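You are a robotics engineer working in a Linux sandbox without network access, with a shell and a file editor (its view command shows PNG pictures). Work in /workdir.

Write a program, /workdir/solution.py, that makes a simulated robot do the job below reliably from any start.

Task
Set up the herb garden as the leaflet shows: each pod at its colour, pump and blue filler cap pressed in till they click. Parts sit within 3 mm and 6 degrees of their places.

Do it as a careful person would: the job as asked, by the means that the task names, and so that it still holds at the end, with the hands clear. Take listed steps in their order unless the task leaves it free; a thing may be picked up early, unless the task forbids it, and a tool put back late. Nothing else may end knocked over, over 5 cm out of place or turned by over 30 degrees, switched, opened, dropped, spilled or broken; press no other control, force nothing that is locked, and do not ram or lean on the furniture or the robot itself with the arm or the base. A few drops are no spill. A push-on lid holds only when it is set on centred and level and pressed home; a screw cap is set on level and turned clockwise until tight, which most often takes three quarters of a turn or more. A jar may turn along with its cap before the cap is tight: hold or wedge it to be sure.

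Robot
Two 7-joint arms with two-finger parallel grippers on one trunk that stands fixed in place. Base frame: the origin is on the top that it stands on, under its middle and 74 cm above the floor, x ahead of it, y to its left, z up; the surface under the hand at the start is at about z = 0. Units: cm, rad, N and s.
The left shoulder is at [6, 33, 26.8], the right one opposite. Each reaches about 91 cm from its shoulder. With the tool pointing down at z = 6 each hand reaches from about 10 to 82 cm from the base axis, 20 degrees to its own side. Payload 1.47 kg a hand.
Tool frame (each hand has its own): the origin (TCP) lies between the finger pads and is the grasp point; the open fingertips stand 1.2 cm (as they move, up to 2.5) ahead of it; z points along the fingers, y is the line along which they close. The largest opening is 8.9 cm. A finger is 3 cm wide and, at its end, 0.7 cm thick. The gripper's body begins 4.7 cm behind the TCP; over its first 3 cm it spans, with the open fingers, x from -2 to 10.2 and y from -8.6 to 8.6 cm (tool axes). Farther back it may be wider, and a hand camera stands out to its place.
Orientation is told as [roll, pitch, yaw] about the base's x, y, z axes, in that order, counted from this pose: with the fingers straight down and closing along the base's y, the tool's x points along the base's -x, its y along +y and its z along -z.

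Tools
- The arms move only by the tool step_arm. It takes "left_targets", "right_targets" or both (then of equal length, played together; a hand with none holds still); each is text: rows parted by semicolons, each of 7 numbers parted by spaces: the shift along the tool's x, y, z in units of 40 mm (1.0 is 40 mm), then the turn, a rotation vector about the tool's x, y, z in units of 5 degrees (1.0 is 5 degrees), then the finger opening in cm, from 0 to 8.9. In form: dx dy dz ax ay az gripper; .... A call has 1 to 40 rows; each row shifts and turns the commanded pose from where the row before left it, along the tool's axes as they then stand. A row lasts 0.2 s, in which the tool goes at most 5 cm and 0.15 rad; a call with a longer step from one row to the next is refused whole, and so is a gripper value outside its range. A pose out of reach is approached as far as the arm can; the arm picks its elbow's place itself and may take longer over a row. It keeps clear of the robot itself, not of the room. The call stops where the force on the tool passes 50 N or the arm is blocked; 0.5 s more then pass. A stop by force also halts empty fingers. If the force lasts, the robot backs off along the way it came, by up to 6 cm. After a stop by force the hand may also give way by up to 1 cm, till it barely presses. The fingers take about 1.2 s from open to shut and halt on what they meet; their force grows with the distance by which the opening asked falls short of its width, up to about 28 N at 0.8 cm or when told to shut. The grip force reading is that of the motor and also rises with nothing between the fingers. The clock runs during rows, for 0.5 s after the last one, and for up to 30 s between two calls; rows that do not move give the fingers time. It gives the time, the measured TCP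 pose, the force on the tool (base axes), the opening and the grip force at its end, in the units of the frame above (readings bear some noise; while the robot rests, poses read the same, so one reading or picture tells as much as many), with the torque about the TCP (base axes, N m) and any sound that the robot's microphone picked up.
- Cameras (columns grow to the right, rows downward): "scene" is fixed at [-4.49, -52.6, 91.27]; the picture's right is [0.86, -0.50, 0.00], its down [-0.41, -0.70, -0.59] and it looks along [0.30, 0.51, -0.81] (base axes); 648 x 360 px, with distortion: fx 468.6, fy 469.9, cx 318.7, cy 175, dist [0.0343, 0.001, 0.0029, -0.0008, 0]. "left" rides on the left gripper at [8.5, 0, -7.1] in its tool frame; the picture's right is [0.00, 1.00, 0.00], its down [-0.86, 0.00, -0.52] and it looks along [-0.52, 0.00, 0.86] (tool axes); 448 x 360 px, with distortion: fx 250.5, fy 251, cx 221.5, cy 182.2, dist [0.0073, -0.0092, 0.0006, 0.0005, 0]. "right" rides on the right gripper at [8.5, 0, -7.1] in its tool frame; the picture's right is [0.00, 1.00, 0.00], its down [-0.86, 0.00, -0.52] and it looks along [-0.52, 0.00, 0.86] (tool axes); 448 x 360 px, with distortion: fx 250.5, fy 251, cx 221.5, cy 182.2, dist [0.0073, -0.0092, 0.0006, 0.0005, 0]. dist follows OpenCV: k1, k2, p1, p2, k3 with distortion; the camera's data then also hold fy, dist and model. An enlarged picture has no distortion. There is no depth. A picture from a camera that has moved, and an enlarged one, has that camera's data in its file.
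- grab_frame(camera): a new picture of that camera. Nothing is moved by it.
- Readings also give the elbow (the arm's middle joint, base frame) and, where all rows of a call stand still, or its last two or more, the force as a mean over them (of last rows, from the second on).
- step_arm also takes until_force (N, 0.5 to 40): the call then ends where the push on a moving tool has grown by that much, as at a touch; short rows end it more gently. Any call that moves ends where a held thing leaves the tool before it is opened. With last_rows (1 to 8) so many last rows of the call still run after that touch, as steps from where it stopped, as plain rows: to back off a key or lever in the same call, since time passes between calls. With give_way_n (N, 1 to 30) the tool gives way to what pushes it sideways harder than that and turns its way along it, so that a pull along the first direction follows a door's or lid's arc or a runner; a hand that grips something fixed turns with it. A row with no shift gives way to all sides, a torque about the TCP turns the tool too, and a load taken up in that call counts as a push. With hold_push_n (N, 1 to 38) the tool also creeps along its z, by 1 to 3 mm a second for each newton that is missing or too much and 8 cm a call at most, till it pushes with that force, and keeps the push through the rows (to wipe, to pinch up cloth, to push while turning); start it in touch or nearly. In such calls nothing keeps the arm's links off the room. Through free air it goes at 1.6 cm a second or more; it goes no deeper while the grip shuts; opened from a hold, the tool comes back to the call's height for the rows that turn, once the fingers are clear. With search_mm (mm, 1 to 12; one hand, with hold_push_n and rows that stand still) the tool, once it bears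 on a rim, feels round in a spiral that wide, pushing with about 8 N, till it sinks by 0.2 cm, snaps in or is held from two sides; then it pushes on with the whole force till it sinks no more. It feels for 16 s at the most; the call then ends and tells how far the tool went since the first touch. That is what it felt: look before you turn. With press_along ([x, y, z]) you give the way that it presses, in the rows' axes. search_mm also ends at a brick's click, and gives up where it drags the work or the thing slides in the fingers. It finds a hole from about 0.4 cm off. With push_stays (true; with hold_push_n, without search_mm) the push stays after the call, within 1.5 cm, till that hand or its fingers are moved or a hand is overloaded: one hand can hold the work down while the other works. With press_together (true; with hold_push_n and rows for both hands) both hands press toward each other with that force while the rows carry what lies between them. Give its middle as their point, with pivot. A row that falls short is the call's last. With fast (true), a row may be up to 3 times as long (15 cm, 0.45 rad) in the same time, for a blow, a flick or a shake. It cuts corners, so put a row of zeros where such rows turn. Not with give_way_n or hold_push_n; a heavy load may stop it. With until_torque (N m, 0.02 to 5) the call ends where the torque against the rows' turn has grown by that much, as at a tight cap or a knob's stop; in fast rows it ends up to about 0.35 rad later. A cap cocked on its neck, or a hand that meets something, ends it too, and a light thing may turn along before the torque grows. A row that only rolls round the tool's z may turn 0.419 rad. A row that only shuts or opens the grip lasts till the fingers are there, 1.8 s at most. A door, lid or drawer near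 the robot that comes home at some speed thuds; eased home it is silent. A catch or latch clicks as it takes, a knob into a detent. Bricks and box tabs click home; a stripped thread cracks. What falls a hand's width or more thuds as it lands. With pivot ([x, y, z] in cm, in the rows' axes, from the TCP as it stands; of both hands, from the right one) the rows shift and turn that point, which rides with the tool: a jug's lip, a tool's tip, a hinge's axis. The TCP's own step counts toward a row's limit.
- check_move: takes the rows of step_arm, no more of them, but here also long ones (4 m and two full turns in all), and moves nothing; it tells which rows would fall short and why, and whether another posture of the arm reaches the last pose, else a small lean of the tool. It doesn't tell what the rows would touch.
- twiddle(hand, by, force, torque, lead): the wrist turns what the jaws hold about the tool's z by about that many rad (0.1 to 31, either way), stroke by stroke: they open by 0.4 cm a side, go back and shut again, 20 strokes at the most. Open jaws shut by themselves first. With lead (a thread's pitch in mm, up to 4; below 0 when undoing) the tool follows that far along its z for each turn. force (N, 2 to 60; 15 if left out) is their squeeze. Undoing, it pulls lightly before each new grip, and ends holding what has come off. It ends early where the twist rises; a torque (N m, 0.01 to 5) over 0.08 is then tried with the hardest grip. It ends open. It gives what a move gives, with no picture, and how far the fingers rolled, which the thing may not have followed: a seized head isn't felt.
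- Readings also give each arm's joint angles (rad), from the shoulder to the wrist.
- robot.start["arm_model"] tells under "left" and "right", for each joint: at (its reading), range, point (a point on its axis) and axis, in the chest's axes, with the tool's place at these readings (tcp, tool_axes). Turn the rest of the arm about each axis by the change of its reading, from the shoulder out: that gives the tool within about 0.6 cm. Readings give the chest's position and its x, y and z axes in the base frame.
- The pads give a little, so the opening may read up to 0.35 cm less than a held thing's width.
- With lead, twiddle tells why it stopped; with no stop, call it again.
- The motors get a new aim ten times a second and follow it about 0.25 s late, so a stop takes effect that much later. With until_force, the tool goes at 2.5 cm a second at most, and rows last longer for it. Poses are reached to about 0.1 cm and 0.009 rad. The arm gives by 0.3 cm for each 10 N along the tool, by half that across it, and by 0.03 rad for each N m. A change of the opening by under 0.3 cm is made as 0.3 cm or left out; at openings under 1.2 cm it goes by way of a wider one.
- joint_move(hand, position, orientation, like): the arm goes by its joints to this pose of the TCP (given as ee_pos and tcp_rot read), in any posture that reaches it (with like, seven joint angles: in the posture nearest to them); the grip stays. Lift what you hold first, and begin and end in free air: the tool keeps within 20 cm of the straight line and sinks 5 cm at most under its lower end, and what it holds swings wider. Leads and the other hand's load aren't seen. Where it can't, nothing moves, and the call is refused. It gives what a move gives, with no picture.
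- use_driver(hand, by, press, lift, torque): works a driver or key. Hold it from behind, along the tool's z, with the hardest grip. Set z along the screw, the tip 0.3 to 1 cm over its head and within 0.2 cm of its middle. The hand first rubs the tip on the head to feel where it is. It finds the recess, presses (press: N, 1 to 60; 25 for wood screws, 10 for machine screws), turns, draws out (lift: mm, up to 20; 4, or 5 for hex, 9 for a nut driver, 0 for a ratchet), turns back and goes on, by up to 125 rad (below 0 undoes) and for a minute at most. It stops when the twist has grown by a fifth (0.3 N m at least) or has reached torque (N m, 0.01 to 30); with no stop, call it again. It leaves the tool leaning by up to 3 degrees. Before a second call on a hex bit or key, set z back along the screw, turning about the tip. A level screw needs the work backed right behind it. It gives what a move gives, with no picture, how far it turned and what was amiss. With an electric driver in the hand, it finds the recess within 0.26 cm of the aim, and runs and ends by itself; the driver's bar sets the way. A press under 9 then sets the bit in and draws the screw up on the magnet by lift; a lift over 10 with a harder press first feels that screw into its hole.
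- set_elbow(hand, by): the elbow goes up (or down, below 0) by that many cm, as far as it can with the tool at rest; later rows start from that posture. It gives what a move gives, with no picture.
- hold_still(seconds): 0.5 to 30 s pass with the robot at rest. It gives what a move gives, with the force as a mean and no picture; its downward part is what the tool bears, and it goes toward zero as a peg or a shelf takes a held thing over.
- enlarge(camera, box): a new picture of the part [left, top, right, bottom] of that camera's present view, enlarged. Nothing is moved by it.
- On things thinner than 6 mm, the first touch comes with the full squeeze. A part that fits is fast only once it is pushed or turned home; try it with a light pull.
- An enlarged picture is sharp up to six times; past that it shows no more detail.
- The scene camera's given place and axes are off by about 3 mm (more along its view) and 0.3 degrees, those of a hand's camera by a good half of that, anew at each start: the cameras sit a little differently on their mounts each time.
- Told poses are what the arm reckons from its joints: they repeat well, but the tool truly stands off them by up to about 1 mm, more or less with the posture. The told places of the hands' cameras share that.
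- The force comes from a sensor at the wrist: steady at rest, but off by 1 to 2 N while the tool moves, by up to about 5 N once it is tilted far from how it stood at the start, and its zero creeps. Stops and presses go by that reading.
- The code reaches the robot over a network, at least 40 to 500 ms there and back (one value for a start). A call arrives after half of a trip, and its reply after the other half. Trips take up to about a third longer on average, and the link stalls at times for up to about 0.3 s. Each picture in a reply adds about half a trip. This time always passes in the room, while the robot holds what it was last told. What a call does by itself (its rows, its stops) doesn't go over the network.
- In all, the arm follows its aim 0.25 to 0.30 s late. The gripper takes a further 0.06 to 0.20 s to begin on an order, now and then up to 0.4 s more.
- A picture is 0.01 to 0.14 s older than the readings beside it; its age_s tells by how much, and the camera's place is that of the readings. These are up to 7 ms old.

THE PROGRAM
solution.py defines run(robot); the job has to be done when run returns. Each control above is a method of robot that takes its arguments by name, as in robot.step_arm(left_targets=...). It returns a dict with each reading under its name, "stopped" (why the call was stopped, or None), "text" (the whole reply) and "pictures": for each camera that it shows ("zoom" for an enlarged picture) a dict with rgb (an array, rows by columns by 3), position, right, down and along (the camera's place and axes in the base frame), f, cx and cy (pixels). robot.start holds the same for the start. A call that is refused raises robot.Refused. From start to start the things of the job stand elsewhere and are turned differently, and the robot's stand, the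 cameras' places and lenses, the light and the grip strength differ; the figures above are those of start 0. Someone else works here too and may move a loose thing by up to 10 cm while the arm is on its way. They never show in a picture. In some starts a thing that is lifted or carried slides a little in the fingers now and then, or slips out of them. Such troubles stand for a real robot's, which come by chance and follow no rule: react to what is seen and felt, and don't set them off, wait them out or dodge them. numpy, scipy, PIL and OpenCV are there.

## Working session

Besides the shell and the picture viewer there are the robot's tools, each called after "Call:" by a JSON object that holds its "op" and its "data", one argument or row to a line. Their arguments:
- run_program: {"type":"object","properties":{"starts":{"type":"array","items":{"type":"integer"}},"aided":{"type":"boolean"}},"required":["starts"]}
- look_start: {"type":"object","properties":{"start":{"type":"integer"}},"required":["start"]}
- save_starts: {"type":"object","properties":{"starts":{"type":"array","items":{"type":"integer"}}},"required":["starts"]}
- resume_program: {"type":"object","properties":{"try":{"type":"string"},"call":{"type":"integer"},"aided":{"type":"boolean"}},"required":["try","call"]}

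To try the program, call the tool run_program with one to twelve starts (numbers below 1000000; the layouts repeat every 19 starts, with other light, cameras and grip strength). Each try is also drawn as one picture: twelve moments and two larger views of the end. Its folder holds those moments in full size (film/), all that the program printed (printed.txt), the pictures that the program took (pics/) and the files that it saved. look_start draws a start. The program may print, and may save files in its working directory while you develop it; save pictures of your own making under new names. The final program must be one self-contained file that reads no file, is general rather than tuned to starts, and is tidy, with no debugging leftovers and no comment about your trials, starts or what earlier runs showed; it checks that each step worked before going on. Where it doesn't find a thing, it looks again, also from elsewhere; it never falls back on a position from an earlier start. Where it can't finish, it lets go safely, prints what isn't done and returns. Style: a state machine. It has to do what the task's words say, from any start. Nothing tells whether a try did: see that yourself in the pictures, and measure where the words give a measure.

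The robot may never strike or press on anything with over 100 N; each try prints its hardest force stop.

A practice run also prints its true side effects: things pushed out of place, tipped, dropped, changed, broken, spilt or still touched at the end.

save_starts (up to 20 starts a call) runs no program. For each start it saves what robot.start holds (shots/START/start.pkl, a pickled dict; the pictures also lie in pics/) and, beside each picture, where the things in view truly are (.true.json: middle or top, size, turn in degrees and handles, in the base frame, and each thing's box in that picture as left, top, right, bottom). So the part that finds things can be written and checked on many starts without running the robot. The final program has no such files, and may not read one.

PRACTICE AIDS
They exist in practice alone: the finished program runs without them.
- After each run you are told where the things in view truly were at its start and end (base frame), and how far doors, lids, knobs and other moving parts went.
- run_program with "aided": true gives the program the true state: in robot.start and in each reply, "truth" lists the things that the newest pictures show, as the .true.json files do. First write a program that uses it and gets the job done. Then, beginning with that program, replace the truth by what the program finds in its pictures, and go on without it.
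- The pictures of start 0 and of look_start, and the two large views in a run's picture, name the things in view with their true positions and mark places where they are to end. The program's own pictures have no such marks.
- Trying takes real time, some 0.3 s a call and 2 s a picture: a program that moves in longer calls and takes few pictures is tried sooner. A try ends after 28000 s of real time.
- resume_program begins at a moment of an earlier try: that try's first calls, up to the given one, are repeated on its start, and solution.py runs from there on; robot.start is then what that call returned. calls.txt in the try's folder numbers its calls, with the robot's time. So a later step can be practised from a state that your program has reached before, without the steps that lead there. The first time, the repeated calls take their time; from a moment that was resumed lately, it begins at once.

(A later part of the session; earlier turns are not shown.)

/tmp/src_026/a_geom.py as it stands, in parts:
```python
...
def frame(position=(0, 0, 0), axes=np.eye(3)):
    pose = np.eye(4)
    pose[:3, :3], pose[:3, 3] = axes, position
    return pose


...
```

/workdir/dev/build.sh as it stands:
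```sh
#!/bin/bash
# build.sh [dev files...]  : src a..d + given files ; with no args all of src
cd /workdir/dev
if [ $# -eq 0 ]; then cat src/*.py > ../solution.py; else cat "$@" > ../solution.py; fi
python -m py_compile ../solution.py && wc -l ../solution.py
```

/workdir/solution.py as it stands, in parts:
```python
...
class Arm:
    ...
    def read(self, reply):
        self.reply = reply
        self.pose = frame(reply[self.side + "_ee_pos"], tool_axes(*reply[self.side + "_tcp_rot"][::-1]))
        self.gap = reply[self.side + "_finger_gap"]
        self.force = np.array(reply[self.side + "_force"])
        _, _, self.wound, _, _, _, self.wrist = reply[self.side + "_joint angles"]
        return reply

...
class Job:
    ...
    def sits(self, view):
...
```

View /workdir/runs/037_start152/film.png

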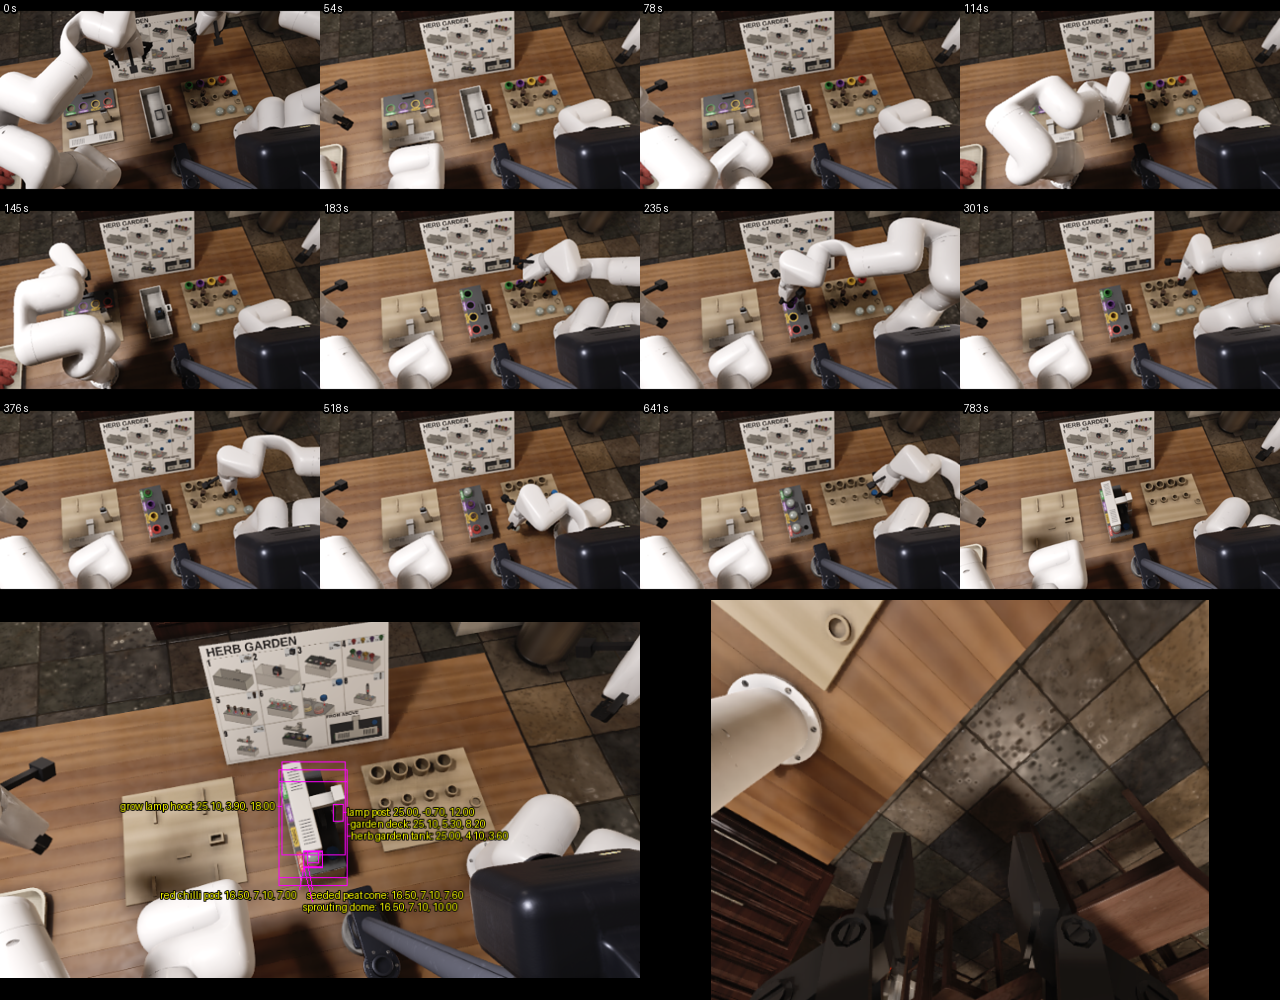

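```bash
cd /workdir/dev; ./build.sh; cd ..; grep -n -i "DEV ONLY\|truth\|pickle\|open(\|imwrite\|trial\|start [0-9]\|earlier run" solution.py; sed -n 1,30p solution.py; grep -n "print(" solution.py; grep -n "#" solution.py; md5sum solution.py; cp solution.py dev/final_candidate.py; sed -n 60,64p runs/037_start152/calls.txt | cut -c1-300; ls runs/037_start152/pics | tail -4; grep -c "click\|snap" runs/037*/log.txt; df -h /workdir | tail -1
```

```text
1899 ../solution.py
import collections
import contextlib
import enum
import functools
import heapq
import itertools

import cv2
import numpy as np
from scipy.spatial.transform import Rotation


# ---------------------------------------------------------------- geometry

UP = np.array([0.0, 0.0, 1.0])
TOOL_DOWN = np.diag([-1.0, 1.0, -1.0])


def unit(v):
    return v / np.maximum(np.linalg.norm(v, axis=-1, keepdims=True), 1e-9)


def wrap(angle):
    return (angle + np.pi) % (2 * np.pi) - np.pi


def turn(vector):
    return Rotation.from_rotvec(vector).as_matrix()


1627:                print(f"{self.step.name}: {trouble}")
1635:        print("Not done: " + "; ".join(undone) if undone else "The herb garden is set up.")
13:# ---------------------------------------------------------------- geometry
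91:# ---------------------------------------------------------------- the arms
221:# ---------------------------------------------------------------- shapes of the things
556:# ---------------------------------------------------------------- seeing
558:# Ranges of warmth (log red/blue), greenness (log green over the other two) and brightness.
868:# ---------------------------------------------------------------- the things and where they are
1226:# ---------------------------------------------------------------- finding a way for a hand
1537:# ---------------------------------------------------------------- the job
ff03bc551a4cb979fe075571fc010e99  solution.py
60 107.7 s step_arm
61 107.8 s enlarge
62 108.0 s enlarge
63 108.3 s check_move
64 109.2 s step_arm
512_zoom.json
512_zoom.png
527_zoom.json
527_zoom.png
runs/037_start139/log.txt:2
runs/037_start140/log.txt:2
runs/037_start141/log.txt:2
runs/037_start152/log.txt:2
/dev/vda        252G  4.9G   77G   7% /
```

```bash
cd /workdir/dev; python - <<'E'
p='src/a_geom.py'; s=open(p).read()
open(p,'w').write('''"""Sets up the herb garden in the order of its leaflet.

The things are found by fitting models of their shapes to the pictures of the hands' cameras. A state machine (Job)
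then takes each part, brings it to its seat, presses it home where it has to be, and checks that it sits.
Lengths are in cm and poses are 4 x 4 matrices in the base frame.
"""
'''+s)
E
./build.sh; cp ../solution.py final_candidate.py; md5sum ../solution.py
```

```text
1905 ../solution.py
b669207938d81a164aacb0ecf6730440  ../solution.py
```

Call:
{"op": "run_program", "data": {
  "starts": [201,202,203,204]
}}

```text
start 201: the program ran to its end; ended at 1440 s after 657 calls; force stops 0; side effects: none; picture: runs/038_start201/film.png
truly, at the start (base frame, cm): herb garden tank middle [30.0, -8.5, 3.6], turned -176.0 degrees; garden deck middle [48.9, 33.4, 2.5], turned 30.0 degrees; green basil pod middle [40.9, -21.9, 3.1], turned -89.0 degrees; seeded peat cone middle [33.4, -22.0, 3.1], turned -89.0 degrees; sprouting dome middle [27.3, -20.8, 2.3], turned 57.0 degrees; purple thyme pod middle [41.0, -27.5, 3.1], turned -89.0 degrees; seeded peat cone middle [33.5, -27.6, 3.1], turned -89.0 degrees; sprouting dome middle [26.0, -27.7, 2.3], turned -89.0 degrees; yellow chives pod middle [41.1, -33.1, 3.1], turned -89.0 degrees; seeded peat cone middle [28.3, -33.7, 3.1], turned -45.0 degrees; sprouting dome middle [41.8, -47.0, 2.0], turned -17.0 degrees; red chilli pod middle [41.2, -38.7, 3.1], turned -89.0 degrees; seeded peat cone middle [33.7, -38.8, 3.1], turned -89.0 degrees; sprouting dome middle [21.8, -47.2, 1.9], turned -174.0 degrees; lamp post middle [31.9, 17.6, 8.0], turned -91.0 degrees; grow lamp hood middle [27.4, 25.6, 3.0], turned -91.0 degrees
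truly, at the end (base frame, cm): herb garden tank middle [30.0, -8.5, 3.6], turned -176.0 degrees; garden deck middle [48.9, 33.4, 2.5], turned 30.0 degrees; green basil pod middle [40.9, -21.9, 3.1], turned -89.0 degrees; seeded peat cone middle [28.3, -33.7, 3.1], turned -45.0 degrees; sprouting dome middle [41.8, -47.0, 2.0], turned -17.0 degrees; red chilli pod middle [41.2, -38.7, 3.1], turned -89.0 degrees; seeded peat cone middle [33.7, -38.8, 3.1], turned -89.0 degrees; sprouting dome middle [21.8, -47.2, 1.9], turned -174.0 degrees; lamp post middle [31.9, 17.6, 8.0], turned -91.0 degrees; grow lamp hood middle [27.4, 25.6, 3.0], turned -91.0 degrees; blue filler cap middle [35.8, -48.8, 1.4], turned 2.0 degrees; small red t-shirt middle [13.8, 68.6, 3.9], its own corners (two of the hem, then the upper outer ends) [[9.2, 68.0, 0.7], [13.3, 67.4, 0.5], [18.5, 61.5, 0.5], [11.6, 78.8, 0.5]], the middle of its top edge [19.1, 70.1, 1.1], 20% lying open; wash tray middle [14.2, 69.3, 1.6], turned -89.0 degrees; garden pod board middle [33.6, -32.5, 1.9], turned -89.0 degrees; garden lamp board middle [34.5, 25.6, 1.4], turned -91.0 degrees
pump on the tank: it is not where it was
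pump on the tank: it is not where it was
pump on the tank: it is not where it was
pump on the tank: it is not where it was
pump on the tank: it does not go home
pump on the tank: it is not where it was
pump on the tank: it is not where it was
pump on the tank: it is not where it was
pump on the tank: it is not where it was
pump on the tank: it is nowhere to be seen
pump on the tank: it is nowhere to be seen
pump on the tank: it is not where it was
pump on the tank: it is nowhere to be seen
pump on the tank: it is not where it was
pump on the tank: it is nowhere to be seen
Not done: pump on the tank; deck on the tank; green pod on the deck; purple pod on the deck; yellow pod on the deck; red pod on the deck; cone on the green pod; cone on the purple pod; cone on the yellow pod; cone on the red pod; dome on the green pod; dome on the purple pod; dome on the yellow pod; dome on the red pod; cap on the deck; post on the tank; hood on the post

start 202: the program ran to its end; ended at 833 s after 533 calls; force stops 0; side effects: none; picture: runs/038_start202/film.png
truly, at the start (base frame, cm): herb garden tank middle [36.3, 1.4, 3.6], turned -88.0 degrees; garden deck middle [40.0, 29.6, 2.8], turned -92.0 degrees; green basil pod middle [36.5, -18.8, 3.1], turned -92.0 degrees; seeded peat cone middle [29.0, -18.6, 3.1], turned -92.0 degrees; sprouting dome middle [18.9, -13.7, 1.9], turned -148.0 degrees; purple thyme pod middle [36.4, -24.4, 3.1], turned -92.0 degrees; seeded peat cone middle [28.9, -24.2, 3.1], turned -92.0 degrees; sprouting dome middle [18.9, -22.2, 2.3], turned 48.0 degrees; yellow chives pod middle [36.2, -30.0, 3.1], turned -92.0 degrees; seeded peat cone middle [25.8, -30.0, 3.1], turned -172.0 degrees; sprouting dome middle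 [21.2, -29.5, 2.3], turned -92.0 degrees; red chilli pod middle [36.0, -35.6, 3.1], turned -92.0 degrees; seeded peat cone middle [28.5, -35.4, 3.1], turned -92.0 degrees; sprouting dome middle [21.0, -35.1, 2.3], turned -92.0 degrees; lamp post middle [29.3, 21.9, 8.0], turned -92.0 degrees; grow lamp hood middle [24.9, 30.1, 3.0], turned -92.0 degrees
truly, at the end (base frame, cm): herb garden tank middle [36.3, 1.4, 3.6], turned -88.0 degrees; garden deck middle [35.0, 1.4, 8.2], turned -88.0 degrees; green basil pod middle [33.1, 10.2, 7.0], turned -91.0 degrees; seeded peat cone middle [33.5, -1.4, 7.6], turned -83.0 degrees; sprouting dome middle [33.1, 10.1, 10.0], turned -149.0 degrees; purple thyme pod middle [33.4, 4.3, 7.0], turned -75.0 degrees; seeded peat cone middle [33.8, -7.2, 7.6], turned -90.0 degrees; sprouting dome middle [33.3, 4.4, 10.0], turned -7.0 degrees; yellow chives pod middle [33.5, -1.5, 7.0], turned -105.0 degrees; seeded peat cone middle [33.3, 4.4, 7.6], turned -161.0 degrees; sprouting dome middle [33.7, -7.3, 10.0], turned -48.0 degrees; red chilli pod middle [33.8, -7.2, 7.0], turned -86.0 degrees; sprouting dome middle [33.5, -1.4, 10.0], turned -96.0 degrees; lamp post middle [41.1, 1.6, 12.0], turned -88.0 degrees; grow lamp hood middle [36.5, 1.4, 18.0], turned -88.0 degrees; garden pump middle [36.9, 1.4, 3.3], turned -88.0 degrees
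cone on the purple pod: the fingers missed the cone
cone on the purple pod: it is not where it was
The herb garden is set up.

start 203: the program ran to its end; ended at 789 s after 464 calls; force stops 0; side effects: none; picture: runs/038_start203/film.png
truly, at the start (base frame, cm): herb garden tank middle [29.4, -0.2, 3.6], turned -72.0 degrees; garden deck middle [42.3, 27.4, 2.8], turned -93.0 degrees; green basil pod middle [38.2, -21.0, 3.1], turned -93.0 degrees; seeded peat cone middle [26.8, -20.5, 3.1], turned -23.0 degrees; sprouting dome middle [21.5, -19.3, 2.3], turned -92.0 degrees; purple thyme pod middle [37.9, -26.5, 3.1], turned -93.0 degrees; seeded peat cone middle [30.4, -26.2, 3.1], turned -93.0 degrees; sprouting dome middle [22.9, -25.9, 2.3], turned -93.0 degrees; yellow chives pod middle [37.7, -32.1, 3.1], turned -93.0 degrees; seeded peat cone middle [30.2, -31.8, 3.1], turned -93.0 degrees; sprouting dome middle [22.7, -31.5, 2.3], turned -93.0 degrees; red chilli pod middle [37.4, -37.7, 3.1], turned -93.0 degrees; seeded peat cone middle [24.7, -37.0, 3.1], turned -155.0 degrees; sprouting dome middle [36.7, -46.4, 1.9], turned 123.0 degrees; lamp post middle [31.5, 19.9, 8.0], turned -93.0 degrees; grow lamp hood middle [27.2, 28.1, 3.0], turned -93.0 degrees
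truly, at the end (base frame, cm): herb garden tank middle [29.4, -0.2, 3.6], turned -72.0 degrees; garden deck middle [28.3, -0.6, 8.2], turned -72.0 degrees; green basil pod middle [24.1, 7.2, 7.0], turned -90.0 degrees; seeded peat cone middle [25.8, 1.6, 7.6], turned -13.0 degrees; sprouting dome middle [25.9, 1.6, 10.0], turned -124.0 degrees; purple thyme pod middle [25.9, 1.7, 7.0], turned -59.0 degrees; seeded peat cone middle [27.7, -3.8, 7.6], turned -88.0 degrees; sprouting dome middle [24.0, 7.2, 10.0], turned -106.0 degrees; yellow chives pod middle [27.7, -3.8, 7.0], turned -93.0 degrees; seeded peat cone middle [29.4, -9.4, 7.6], turned -89.0 degrees; sprouting dome middle [27.7, -3.8, 10.0], turned -71.0 degrees; red chilli pod middle [29.4, -9.4, 7.0], turned -85.0 degrees; seeded peat cone middle [24.1, 7.2, 7.6], turned -164.0 degrees; sprouting dome middle [29.4, -9.5, 10.0], turned 153.0 degrees; lamp post middle [34.0, 1.2, 12.0], turned -72.0 degrees; grow lamp hood middle [29.6, -0.2, 18.0], turned -72.0 degrees
The herb garden is set up.

start 204: the program ran to its end; ended at 1587 s after 742 calls; force stops 0; side effects: none; picture: runs/038_start204/film.png
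truly, at the start (base frame, cm): herb garden tank middle [30.6, -0.4, 3.6], turned 142.0 degrees; garden deck middle [45.0, 26.7, 2.8], turned -96.0 degrees; green basil pod middle [39.8, -21.0, 3.1], turned -93.0 degrees; seeded peat cone middle [32.4, -20.5, 3.1], turned -93.0 degrees; sprouting dome middle [21.9, -45.3, 2.0], turned 104.0 degrees; purple thyme pod middle [39.5, -26.6, 3.1], turned -93.0 degrees; seeded peat cone middle [32.0, -26.1, 3.1], turned -93.0 degrees; sprouting dome middle [23.6, -21.0, 2.3], turned 101.0 degrees; yellow chives pod middle [39.2, -32.2, 3.1], turned -93.0 degrees; seeded peat cone middle [31.7, -31.7, 3.1], turned -93.0 degrees; sprouting dome middle [24.2, -31.3, 2.3], turned -93.0 degrees; red chilli pod middle [38.9, -37.7, 3.1], turned -93.0 degrees; seeded peat cone middle [31.4, -37.3, 3.1], turned -93.0 degrees; sprouting dome middle [32.3, -44.1, 2.3], turned 81.0 degrees; lamp post middle [33.8, 19.7, 8.0], turned -96.0 degrees; blue filler cap middle [27.3, -42.0, 1.9], turned -93.0 degrees
truly, at the end (base frame, cm): herb garden tank middle [30.6, -0.4, 3.6], turned 142.0 degrees; garden deck middle [45.0, 26.7, 2.8], turned -96.0 degrees; green basil pod middle [39.8, -21.0, 3.1], turned -93.0 degrees; seeded peat cone middle [32.4, -20.5, 3.1], turned -93.0 degrees; sprouting dome middle [21.9, -45.3, 2.0], turned 104.0 degrees; purple thyme pod middle [39.5, -26.6, 3.1], turned -93.0 degrees; seeded peat cone middle [32.0, -26.1, 3.1], turned -93.0 degrees; sprouting dome middle [23.6, -21.0, 2.3], turned 101.0 degrees; yellow chives pod middle [39.2, -32.2, 3.1], turned -93.0 degrees; seeded peat cone middle [31.7, -31.7, 3.1], turned -93.0 degrees; sprouting dome middle [24.2, -31.3, 2.3], turned -93.0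 degrees; red chilli pod middle [38.9, -37.7, 3.1], turned -93.0 degrees; seeded peat cone middle [31.4, -37.3, 3.1], turned -93.0 degrees; sprouting dome middle [32.3, -44.1, 2.3], turned 81.0 degrees; lamp post middle [33.8, 19.7, 8.0], turned -96.0 degrees; grow lamp hood middle [30.0, 28.1, 3.0], turned -96.0 degrees
pump on the tank: the pump slipped out of the fingers
pump on the tank: the pump slipped out of the fingers
pump on the tank: it is not where it was
pump on the tank: it is not where it was
pump on the tank: it is not where it was
pump on the tank: it is not where it was
pump on the tank: it is not where it was
pump on the tank: the pump slipped out of the fingers
pump on the tank: it is not where it was
pump on the tank: it is not where it was
pump on the tank: it is nowhere to be seen
pump on the tank: it is not where it was
pump on the tank: it is not where it was
pump on the tank: it is not where it was
pump on the tank: it is not where it was
Not done: pump on the tank; deck on the tank; green pod on the deck; purple pod on the deck; yellow pod on the deck; red pod on the deck; cone on the green pod; cone on the purple pod; cone on the yellow pod; cone on the red pod; dome on the green pod; dome on the purple pod; dome on the yellow pod; dome on the red pod; cap on the deck; post on the tank; hood on the post
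```

View /workdir/runs/038_start201/film.png

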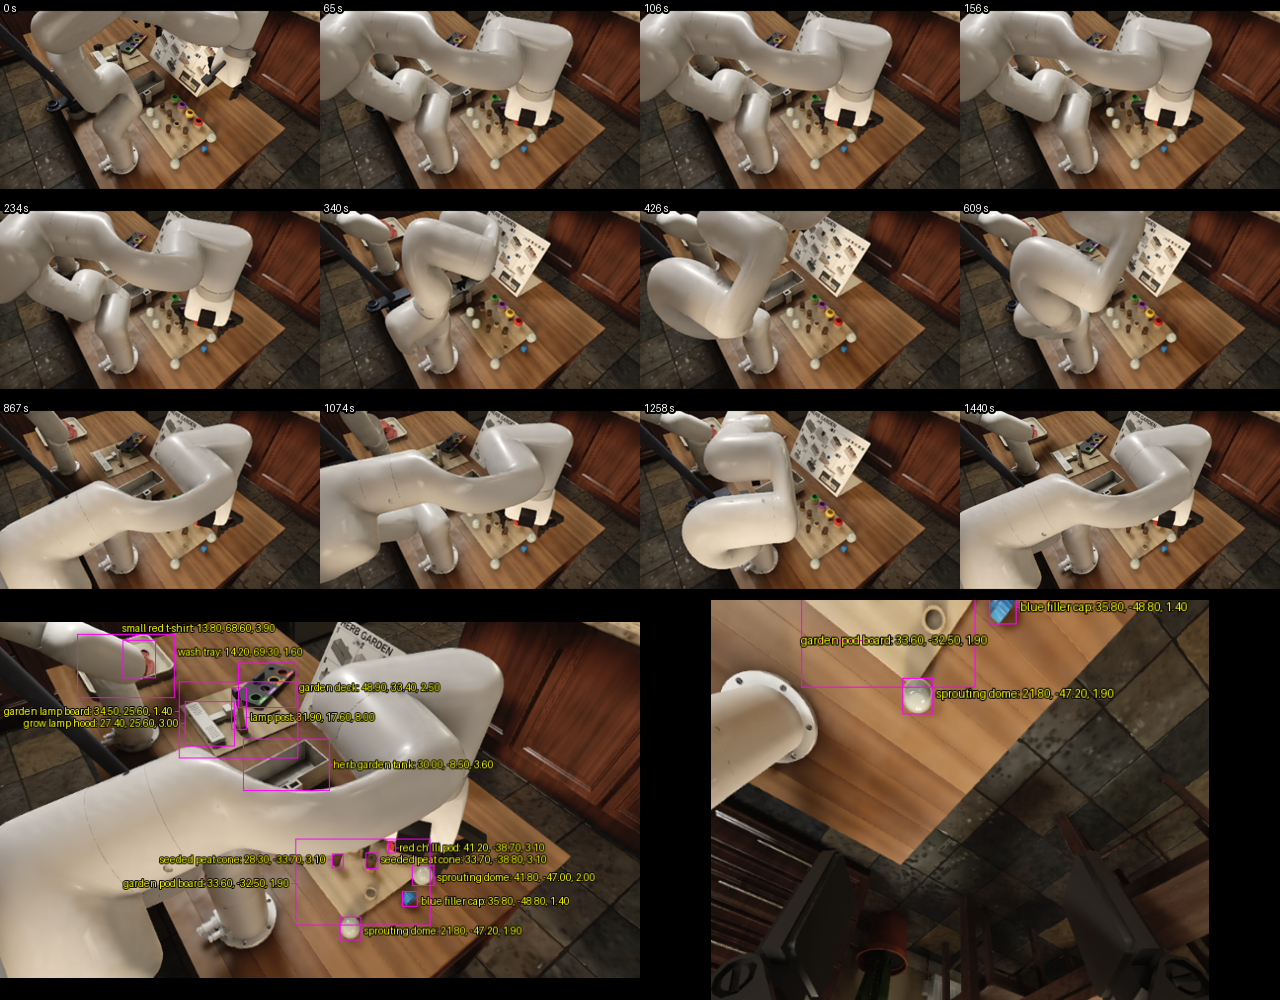

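View /workdir/runs/038_start204/film.png

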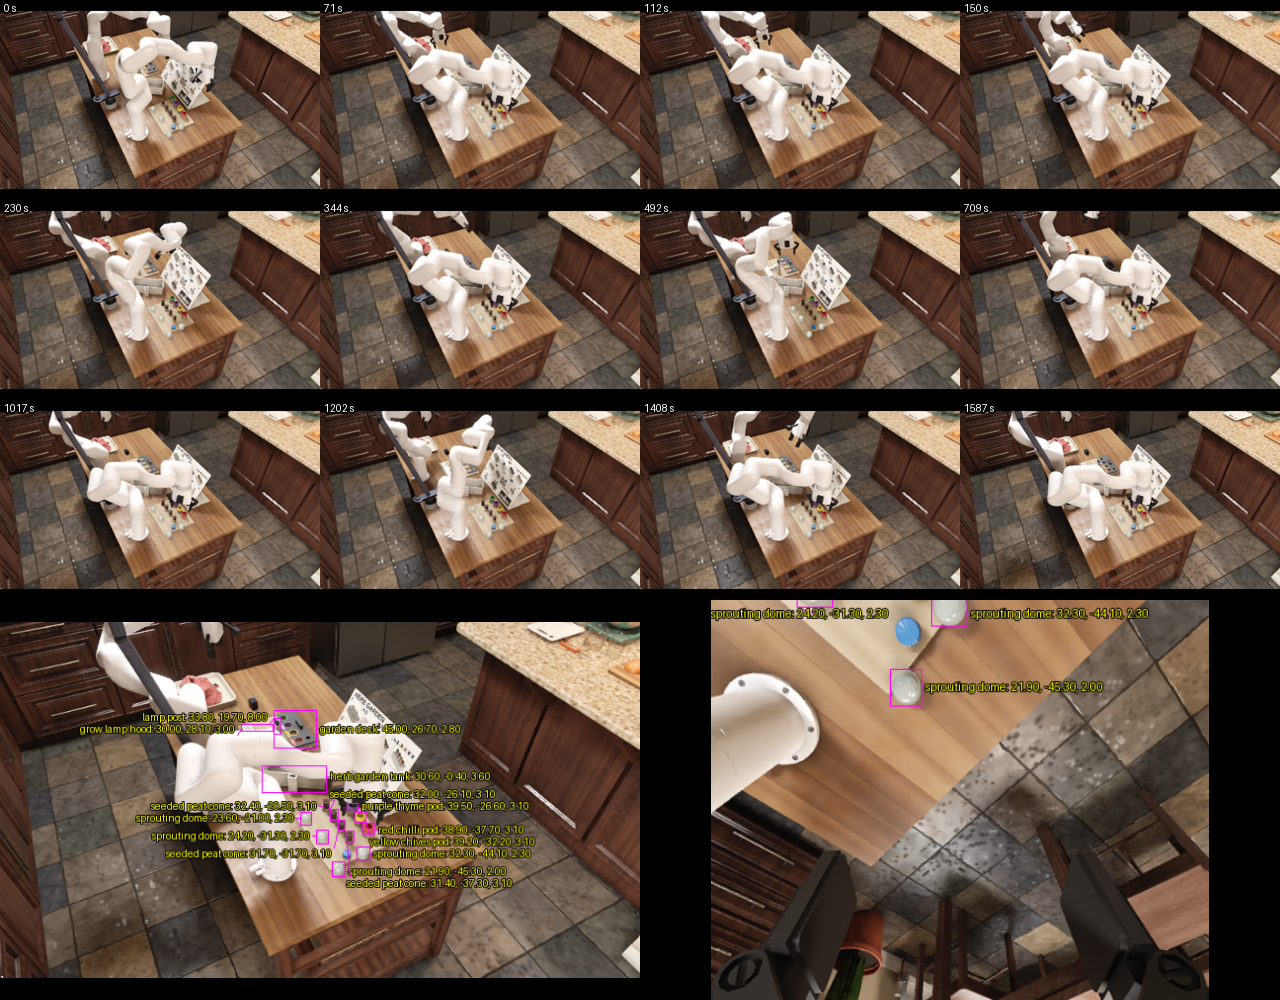

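```bash
cd /workdir/runs; for r in 038_start201 038_start204; do ls $r; ls $r/pics | grep png | tr '\n' ' '; echo; done; cat ../dev/mont.py; cat 038_start201/pics/$(ls 038_start201/pics | grep json | head -1)
```

```text
calls.txt
film
film.png
pics
printed.txt
solution.py
000_left.png 000_right.png 000_scene.png 005_zoom.png 006_zoom.png 007_zoom.png 008_zoom.png 014_zoom.png 015_zoom.png 016_zoom.png 017_zoom.png 021_zoom.png 022_zoom.png 023_zoom.png 024_zoom.png 033_zoom.png 034_zoom.png 035_zoom.png 036_zoom.png 042_zoom.png 043_zoom.png 044_zoom.png 045_zoom.png 051_zoom.png 052_zoom.png 053_zoom.png 054_zoom.png 060_zoom.png 064_zoom.png 068_zoom.png 079_zoom.png 086_zoom.png 090_zoom.png 091_zoom.png 092_zoom.png 093_zoom.png 097_zoom.png 101_zoom.png 102_zoom.png 103_zoom.png 104_zoom.png 110_zoom.png 111_zoom.png 112_zoom.png 113_zoom.png 119_zoom.png 120_zoom.png 121_zoom.png 122_zoom.png 126_zoom.png 127_zoom.png 128_zoom.png 129_zoom.png 136_zoom.png 137_zoom.png 138_zoom.png 139_zoom.png 145_zoom.png 146_zoom.png 147_zoom.png 148_zoom.png 154_zoom.png 155_zoom.png 156_zoom.png 157_zoom.png 161_zoom.png 162_zoom.png 163_zoom.png 164_zoom.png 167_zoom.png 173_zoom.png 176_zoom.png 177_zoom.png 178_zoom.png 179_zoom.png 183_zoom.png 186_zoom.png 190_zoom.png 191_zoom.png 192_zoom.png 193_zoom.png 196_zoom.png 214_zoom.png 217_zoom.png 218_zoom.png 219_zoom.png 220_zoom.png 224_zoom.png 229_zoom.png 232_zoom.png 233_zoom.png 234_zoom.png 235_zoom.png 239_zoom.png 242_zoom.png 245_zoom.png 246_zoom.png 247_zoom.png 248_zoom.png 252_zoom.png 253_zoom.png 254_zoom.png 255_zoom.png 260_zoom.png 261_zoom.png 262_zoom.png 263_zoom.png 266_zoom.png 267_zoom.png 268_zoom.png 269_zoom.png 275_zoom.png 276_zoom.png 277_zoom.png 278_zoom.png 284_zoom.png 285_zoom.png 286_zoom.png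 287_zoom.png 294_zoom.png 295_zoom.png 296_zoom.png 297_zoom.png 301_zoom.png 302_zoom.png 303_zoom.png 304_zoom.png 307_zoom.png 312_zoom.png 313_zoom.png 314_zoom.png 315_zoom.png 319_zoom.png 320_zoom.png 321_zoom.png 322_zoom.png 327_zoom.png 328_zoom.png 329_zoom.png 330_zoom.png 334_zoom.png 335_zoom.png 336_zoom.png 337_zoom.png 343_zoom.png 344_zoom.png 345_zoom.png 346_zoom.png 351_zoom.png 352_zoom.png 353_zoom.png 354_zoom.png 359_zoom.png 360_zoom.png 361_zoom.png 362_zoom.png 366_zoom.png 367_zoom.png 368_zoom.png 369_zoom.png 374_zoom.png 375_zoom.png 376_zoom.png 377_zoom.png 381_zoom.png 382_zoom.png 383_zoom.png 384_zoom.png 389_zoom.png 390_zoom.png 391_zoom.png 392_zoom.png 396_zoom.png 397_zoom.png 398_zoom.png 399_zoom.png 402_zoom.png 403_zoom.png 404_zoom.png 405_zoom.png 410_zoom.png 411_zoom.png 412_zoom.png 413_zoom.png 416_zoom.png 417_zoom.png 418_zoom.png 419_zoom.png 425_zoom.png 426_zoom.png 427_zoom.png 428_zoom.png 433_zoom.png 434_zoom.png 435_zoom.png 436_zoom.png 442_zoom.png 443_zoom.png 444_zoom.png 445_zoom.png 448_zoom.png 449_zoom.png 450_zoom.png 451_zoom.png 456_zoom.png 457_zoom.png 458_zoom.png 459_zoom.png 463_zoom.png 464_zoom.png 465_zoom.png 466_zoom.png 471_zoom.png 472_zoom.png 473_zoom.png 474_zoom.png 478_zoom.png 479_zoom.png 480_zoom.png 481_zoom.png 484_zoom.png 485_zoom.png 486_zoom.png 487_zoom.png 492_zoom.png 493_zoom.png 494_zoom.png 495_zoom.png 498_zoom.png 499_zoom.png 500_zoom.png 501_zoom.png 507_zoom.png 508_zoom.png 509_zoom.png 510_zoom.png 515_zoom.png 516_zoom.png 517_zoom.png 518_zoom.png 523_zoom.png 524_zoom.png 525_zoom.png 526_zoom.png 530_zoom.png 531_zoom.png 532_zoom.png 533_zoom.png 536_zoom.png 539_zoom.png 540_zoom.png 541_zoom.png 542_zoom.png 545_zoom.png 546_zoom.png 547_zoom.png 548_zoom.png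 553_zoom.png 554_zoom.png 555_zoom.png 556_zoom.png 560_zoom.png 561_zoom.png 562_zoom.png 563_zoom.png 568_zoom.png 569_zoom.png 570_zoom.png 571_zoom.png 576_zoom.png 577_zoom.png 578_zoom.png 579_zoom.png 585_zoom.png 586_zoom.png 587_zoom.png 588_zoom.png 591_zoom.png 592_zoom.png 593_zoom.png 594_zoom.png 599_zoom.png 600_zoom.png 601_zoom.png 602_zoom.png 605_zoom.png 606_zoom.png 607_zoom.png 608_zoom.png 614_zoom.png 615_zoom.png 616_zoom.png 617_zoom.png 620_zoom.png 621_zoom.png 622_zoom.png 623_zoom.png 626_zoom.png 629_zoom.png 633_zoom.png 634_zoom.png 635_zoom.png 636_zoom.png 639_zoom.png 640_zoom.png 641_zoom.png 642_zoom.png 647_zoom.png 648_zoom.png 649_zoom.png 650_zoom.png 653_zoom.png 654_zoom.png 655_zoom.png 656_zoom.png 661_zoom.png 662_zoom.png 663_zoom.png 664_zoom.png 670_zoom.png 671_zoom.png 672_zoom.png 673_zoom.png 678_zoom.png 679_zoom.png 680_zoom.png 681_zoom.png 684_zoom.png 685_zoom.png 686_zoom.png 687_zoom.png 692_zoom.png 693_zoom.png 694_zoom.png 695_zoom.png 698_zoom.png 699_zoom.png 700_zoom.png 701_zoom.png 707_zoom.png 708_zoom.png 709_zoom.png 710_zoom.png 
calls.txt
film
film.png
pics
printed.txt
solution.py
000_left.png 000_right.png 000_scene.png 005_zoom.png 006_zoom.png 007_zoom.png 008_zoom.png 014_zoom.png 015_zoom.png 016_zoom.png 017_zoom.png 021_zoom.png 022_zoom.png 023_zoom.png 024_zoom.png 030_zoom.png 034_zoom.png 038_zoom.png 054_zoom.png 055_zoom.png 056_zoom.png 057_zoom.png 061_zoom.png 065_zoom.png 069_zoom.png 077_zoom.png 087_zoom.png 090_zoom.png 102_zoom.png 103_zoom.png 104_zoom.png 105_zoom.png 111_zoom.png 112_zoom.png 113_zoom.png 114_zoom.png 120_zoom.png 121_zoom.png 122_zoom.png 123_zoom.png 126_zoom.png 127_zoom.png 128_zoom.png 129_zoom.png 136_zoom.png 137_zoom.png 138_zoom.png 139_zoom.png 145_zoom.png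 148_zoom.png 149_zoom.png 150_zoom.png 151_zoom.png 157_zoom.png 158_zoom.png 159_zoom.png 160_zoom.png 166_zoom.png 167_zoom.png 168_zoom.png 169_zoom.png 172_zoom.png 173_zoom.png 174_zoom.png 175_zoom.png 181_zoom.png 182_zoom.png 183_zoom.png 184_zoom.png 190_zoom.png 193_zoom.png 194_zoom.png 195_zoom.png 196_zoom.png 202_zoom.png 203_zoom.png 204_zoom.png 205_zoom.png 211_zoom.png 212_zoom.png 213_zoom.png 214_zoom.png 219_zoom.png 220_zoom.png 221_zoom.png 222_zoom.png 228_zoom.png 229_zoom.png 230_zoom.png 231_zoom.png 235_zoom.png 238_zoom.png 239_zoom.png 240_zoom.png 241_zoom.png 244_zoom.png 245_zoom.png 246_zoom.png 247_zoom.png 253_zoom.png 254_zoom.png 255_zoom.png 256_zoom.png 259_zoom.png 260_zoom.png 261_zoom.png 262_zoom.png 268_zoom.png 269_zoom.png 270_zoom.png 271_zoom.png 274_zoom.png 277_zoom.png 283_zoom.png 284_zoom.png 285_zoom.png 286_zoom.png 289_zoom.png 290_zoom.png 291_zoom.png 292_zoom.png 297_zoom.png 298_zoom.png 299_zoom.png 300_zoom.png 304_zoom.png 305_zoom.png 306_zoom.png 307_zoom.png 313_zoom.png 314_zoom.png 315_zoom.png 316_zoom.png 321_zoom.png 322_zoom.png 323_zoom.png 324_zoom.png 332_zoom.png 333_zoom.png 334_zoom.png 335_zoom.png 338_zoom.png 339_zoom.png 340_zoom.png 341_zoom.png 347_zoom.png 348_zoom.png 349_zoom.png 350_zoom.png 353_zoom.png 354_zoom.png 355_zoom.png 356_zoom.png 361_zoom.png 362_zoom.png 363_zoom.png 364_zoom.png 368_zoom.png 373_zoom.png 374_zoom.png 375_zoom.png 376_zoom.png 379_zoom.png 380_zoom.png 381_zoom.png 382_zoom.png 388_zoom.png 389_zoom.png 390_zoom.png 391_zoom.png 394_zoom.png 395_zoom.png 396_zoom.png 397_zoom.png 402_zoom.png 403_zoom.png 404_zoom.png 405_zoom.png 411_zoom.png 412_zoom.png 413_zoom.png 414_zoom.png 419_zoom.png 420_zoom.png 421_zoom.png 422_zoom.png 425_zoom.png 426_zoom.png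 427_zoom.png 428_zoom.png 434_zoom.png 435_zoom.png 436_zoom.png 437_zoom.png 440_zoom.png 441_zoom.png 442_zoom.png 443_zoom.png 448_zoom.png 449_zoom.png 450_zoom.png 451_zoom.png 457_zoom.png 460_zoom.png 470_zoom.png 471_zoom.png 472_zoom.png 473_zoom.png 476_zoom.png 482_zoom.png 483_zoom.png 484_zoom.png 485_zoom.png 490_zoom.png 491_zoom.png 492_zoom.png 493_zoom.png 498_zoom.png 499_zoom.png 500_zoom.png 501_zoom.png 506_zoom.png 507_zoom.png 508_zoom.png 509_zoom.png 515_zoom.png 516_zoom.png 517_zoom.png 518_zoom.png 523_zoom.png 526_zoom.png 529_zoom.png 530_zoom.png 531_zoom.png 532_zoom.png 538_zoom.png 539_zoom.png 540_zoom.png 541_zoom.png 546_zoom.png 547_zoom.png 548_zoom.png 549_zoom.png 552_zoom.png 553_zoom.png 554_zoom.png 555_zoom.png 560_zoom.png 561_zoom.png 562_zoom.png 563_zoom.png 569_zoom.png 570_zoom.png 571_zoom.png 572_zoom.png 579_zoom.png 580_zoom.png 581_zoom.png 582_zoom.png 585_zoom.png 586_zoom.png 587_zoom.png 588_zoom.png 593_zoom.png 594_zoom.png 595_zoom.png 596_zoom.png 600_zoom.png 601_zoom.png 602_zoom.png 603_zoom.png 608_zoom.png 609_zoom.png 610_zoom.png 611_zoom.png 614_zoom.png 615_zoom.png 616_zoom.png 617_zoom.png 622_zoom.png 623_zoom.png 624_zoom.png 625_zoom.png 630_zoom.png 631_zoom.png 632_zoom.png 633_zoom.png 636_zoom.png 637_zoom.png 638_zoom.png 639_zoom.png 644_zoom.png 645_zoom.png 646_zoom.png 647_zoom.png 653_zoom.png 654_zoom.png 655_zoom.png 656_zoom.png 661_zoom.png 662_zoom.png 663_zoom.png 664_zoom.png 667_zoom.png 668_zoom.png 669_zoom.png 670_zoom.png 675_zoom.png 676_zoom.png 677_zoom.png 678_zoom.png 681_zoom.png 682_zoom.png 683_zoom.png 684_zoom.png 690_zoom.png 691_zoom.png 692_zoom.png 693_zoom.png 696_zoom.png 699_zoom.png 700_zoom.png 701_zoom.png 702_zoom.png 705_zoom.png 706_zoom.png 707_zoom.png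 708_zoom.png 713_zoom.png 714_zoom.png 715_zoom.png 716_zoom.png 720_zoom.png 721_zoom.png 722_zoom.png 723_zoom.png 728_zoom.png 729_zoom.png 730_zoom.png 731_zoom.png 736_zoom.png 737_zoom.png 738_zoom.png 739_zoom.png 744_zoom.png 745_zoom.png 746_zoom.png 747_zoom.png 751_zoom.png 752_zoom.png 753_zoom.png 754_zoom.png 759_zoom.png 760_zoom.png 761_zoom.png 762_zoom.png 765_zoom.png 768_zoom.png 769_zoom.png 770_zoom.png 771_zoom.png 776_zoom.png 780_zoom.png 781_zoom.png 782_zoom.png 783_zoom.png 789_zoom.png 792_zoom.png 
import sys
from PIL import Image
# mont.py out cols scale files...
out, cols, sc = sys.argv[1], int(sys.argv[2]), float(sys.argv[3])
ims = [Image.open(f).convert('RGB') for f in sys.argv[4:]]
w = int(max(i.width for i in ims) * sc); h = int(max(i.height for i in ims) * sc)
W = Image.new('RGB', (w * cols, h * ((len(ims) + cols - 1) // cols)))
for k, i in enumerate(ims):
    W.paste(i.resize((int(i.width * sc), int(i.height * sc)), Image.LANCZOS), (w * (k % cols), h * (k // cols)))
W.save(out)
{"position": [37.49, 4.37, 33.01], "right": [0.0039, 1.0, 0.0006], "down": [0.8538, -0.0037, 0.5204], "along": [0.5204, -0.0015, -0.8539], "f": 250.5, "cx": 221.5, "cy": 182.2, "fy": 251.0, "dist": [0.0073, -0.0092, 0.0006, 0.0005, 0], "model": "radial", "age_s": 0.046}
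```

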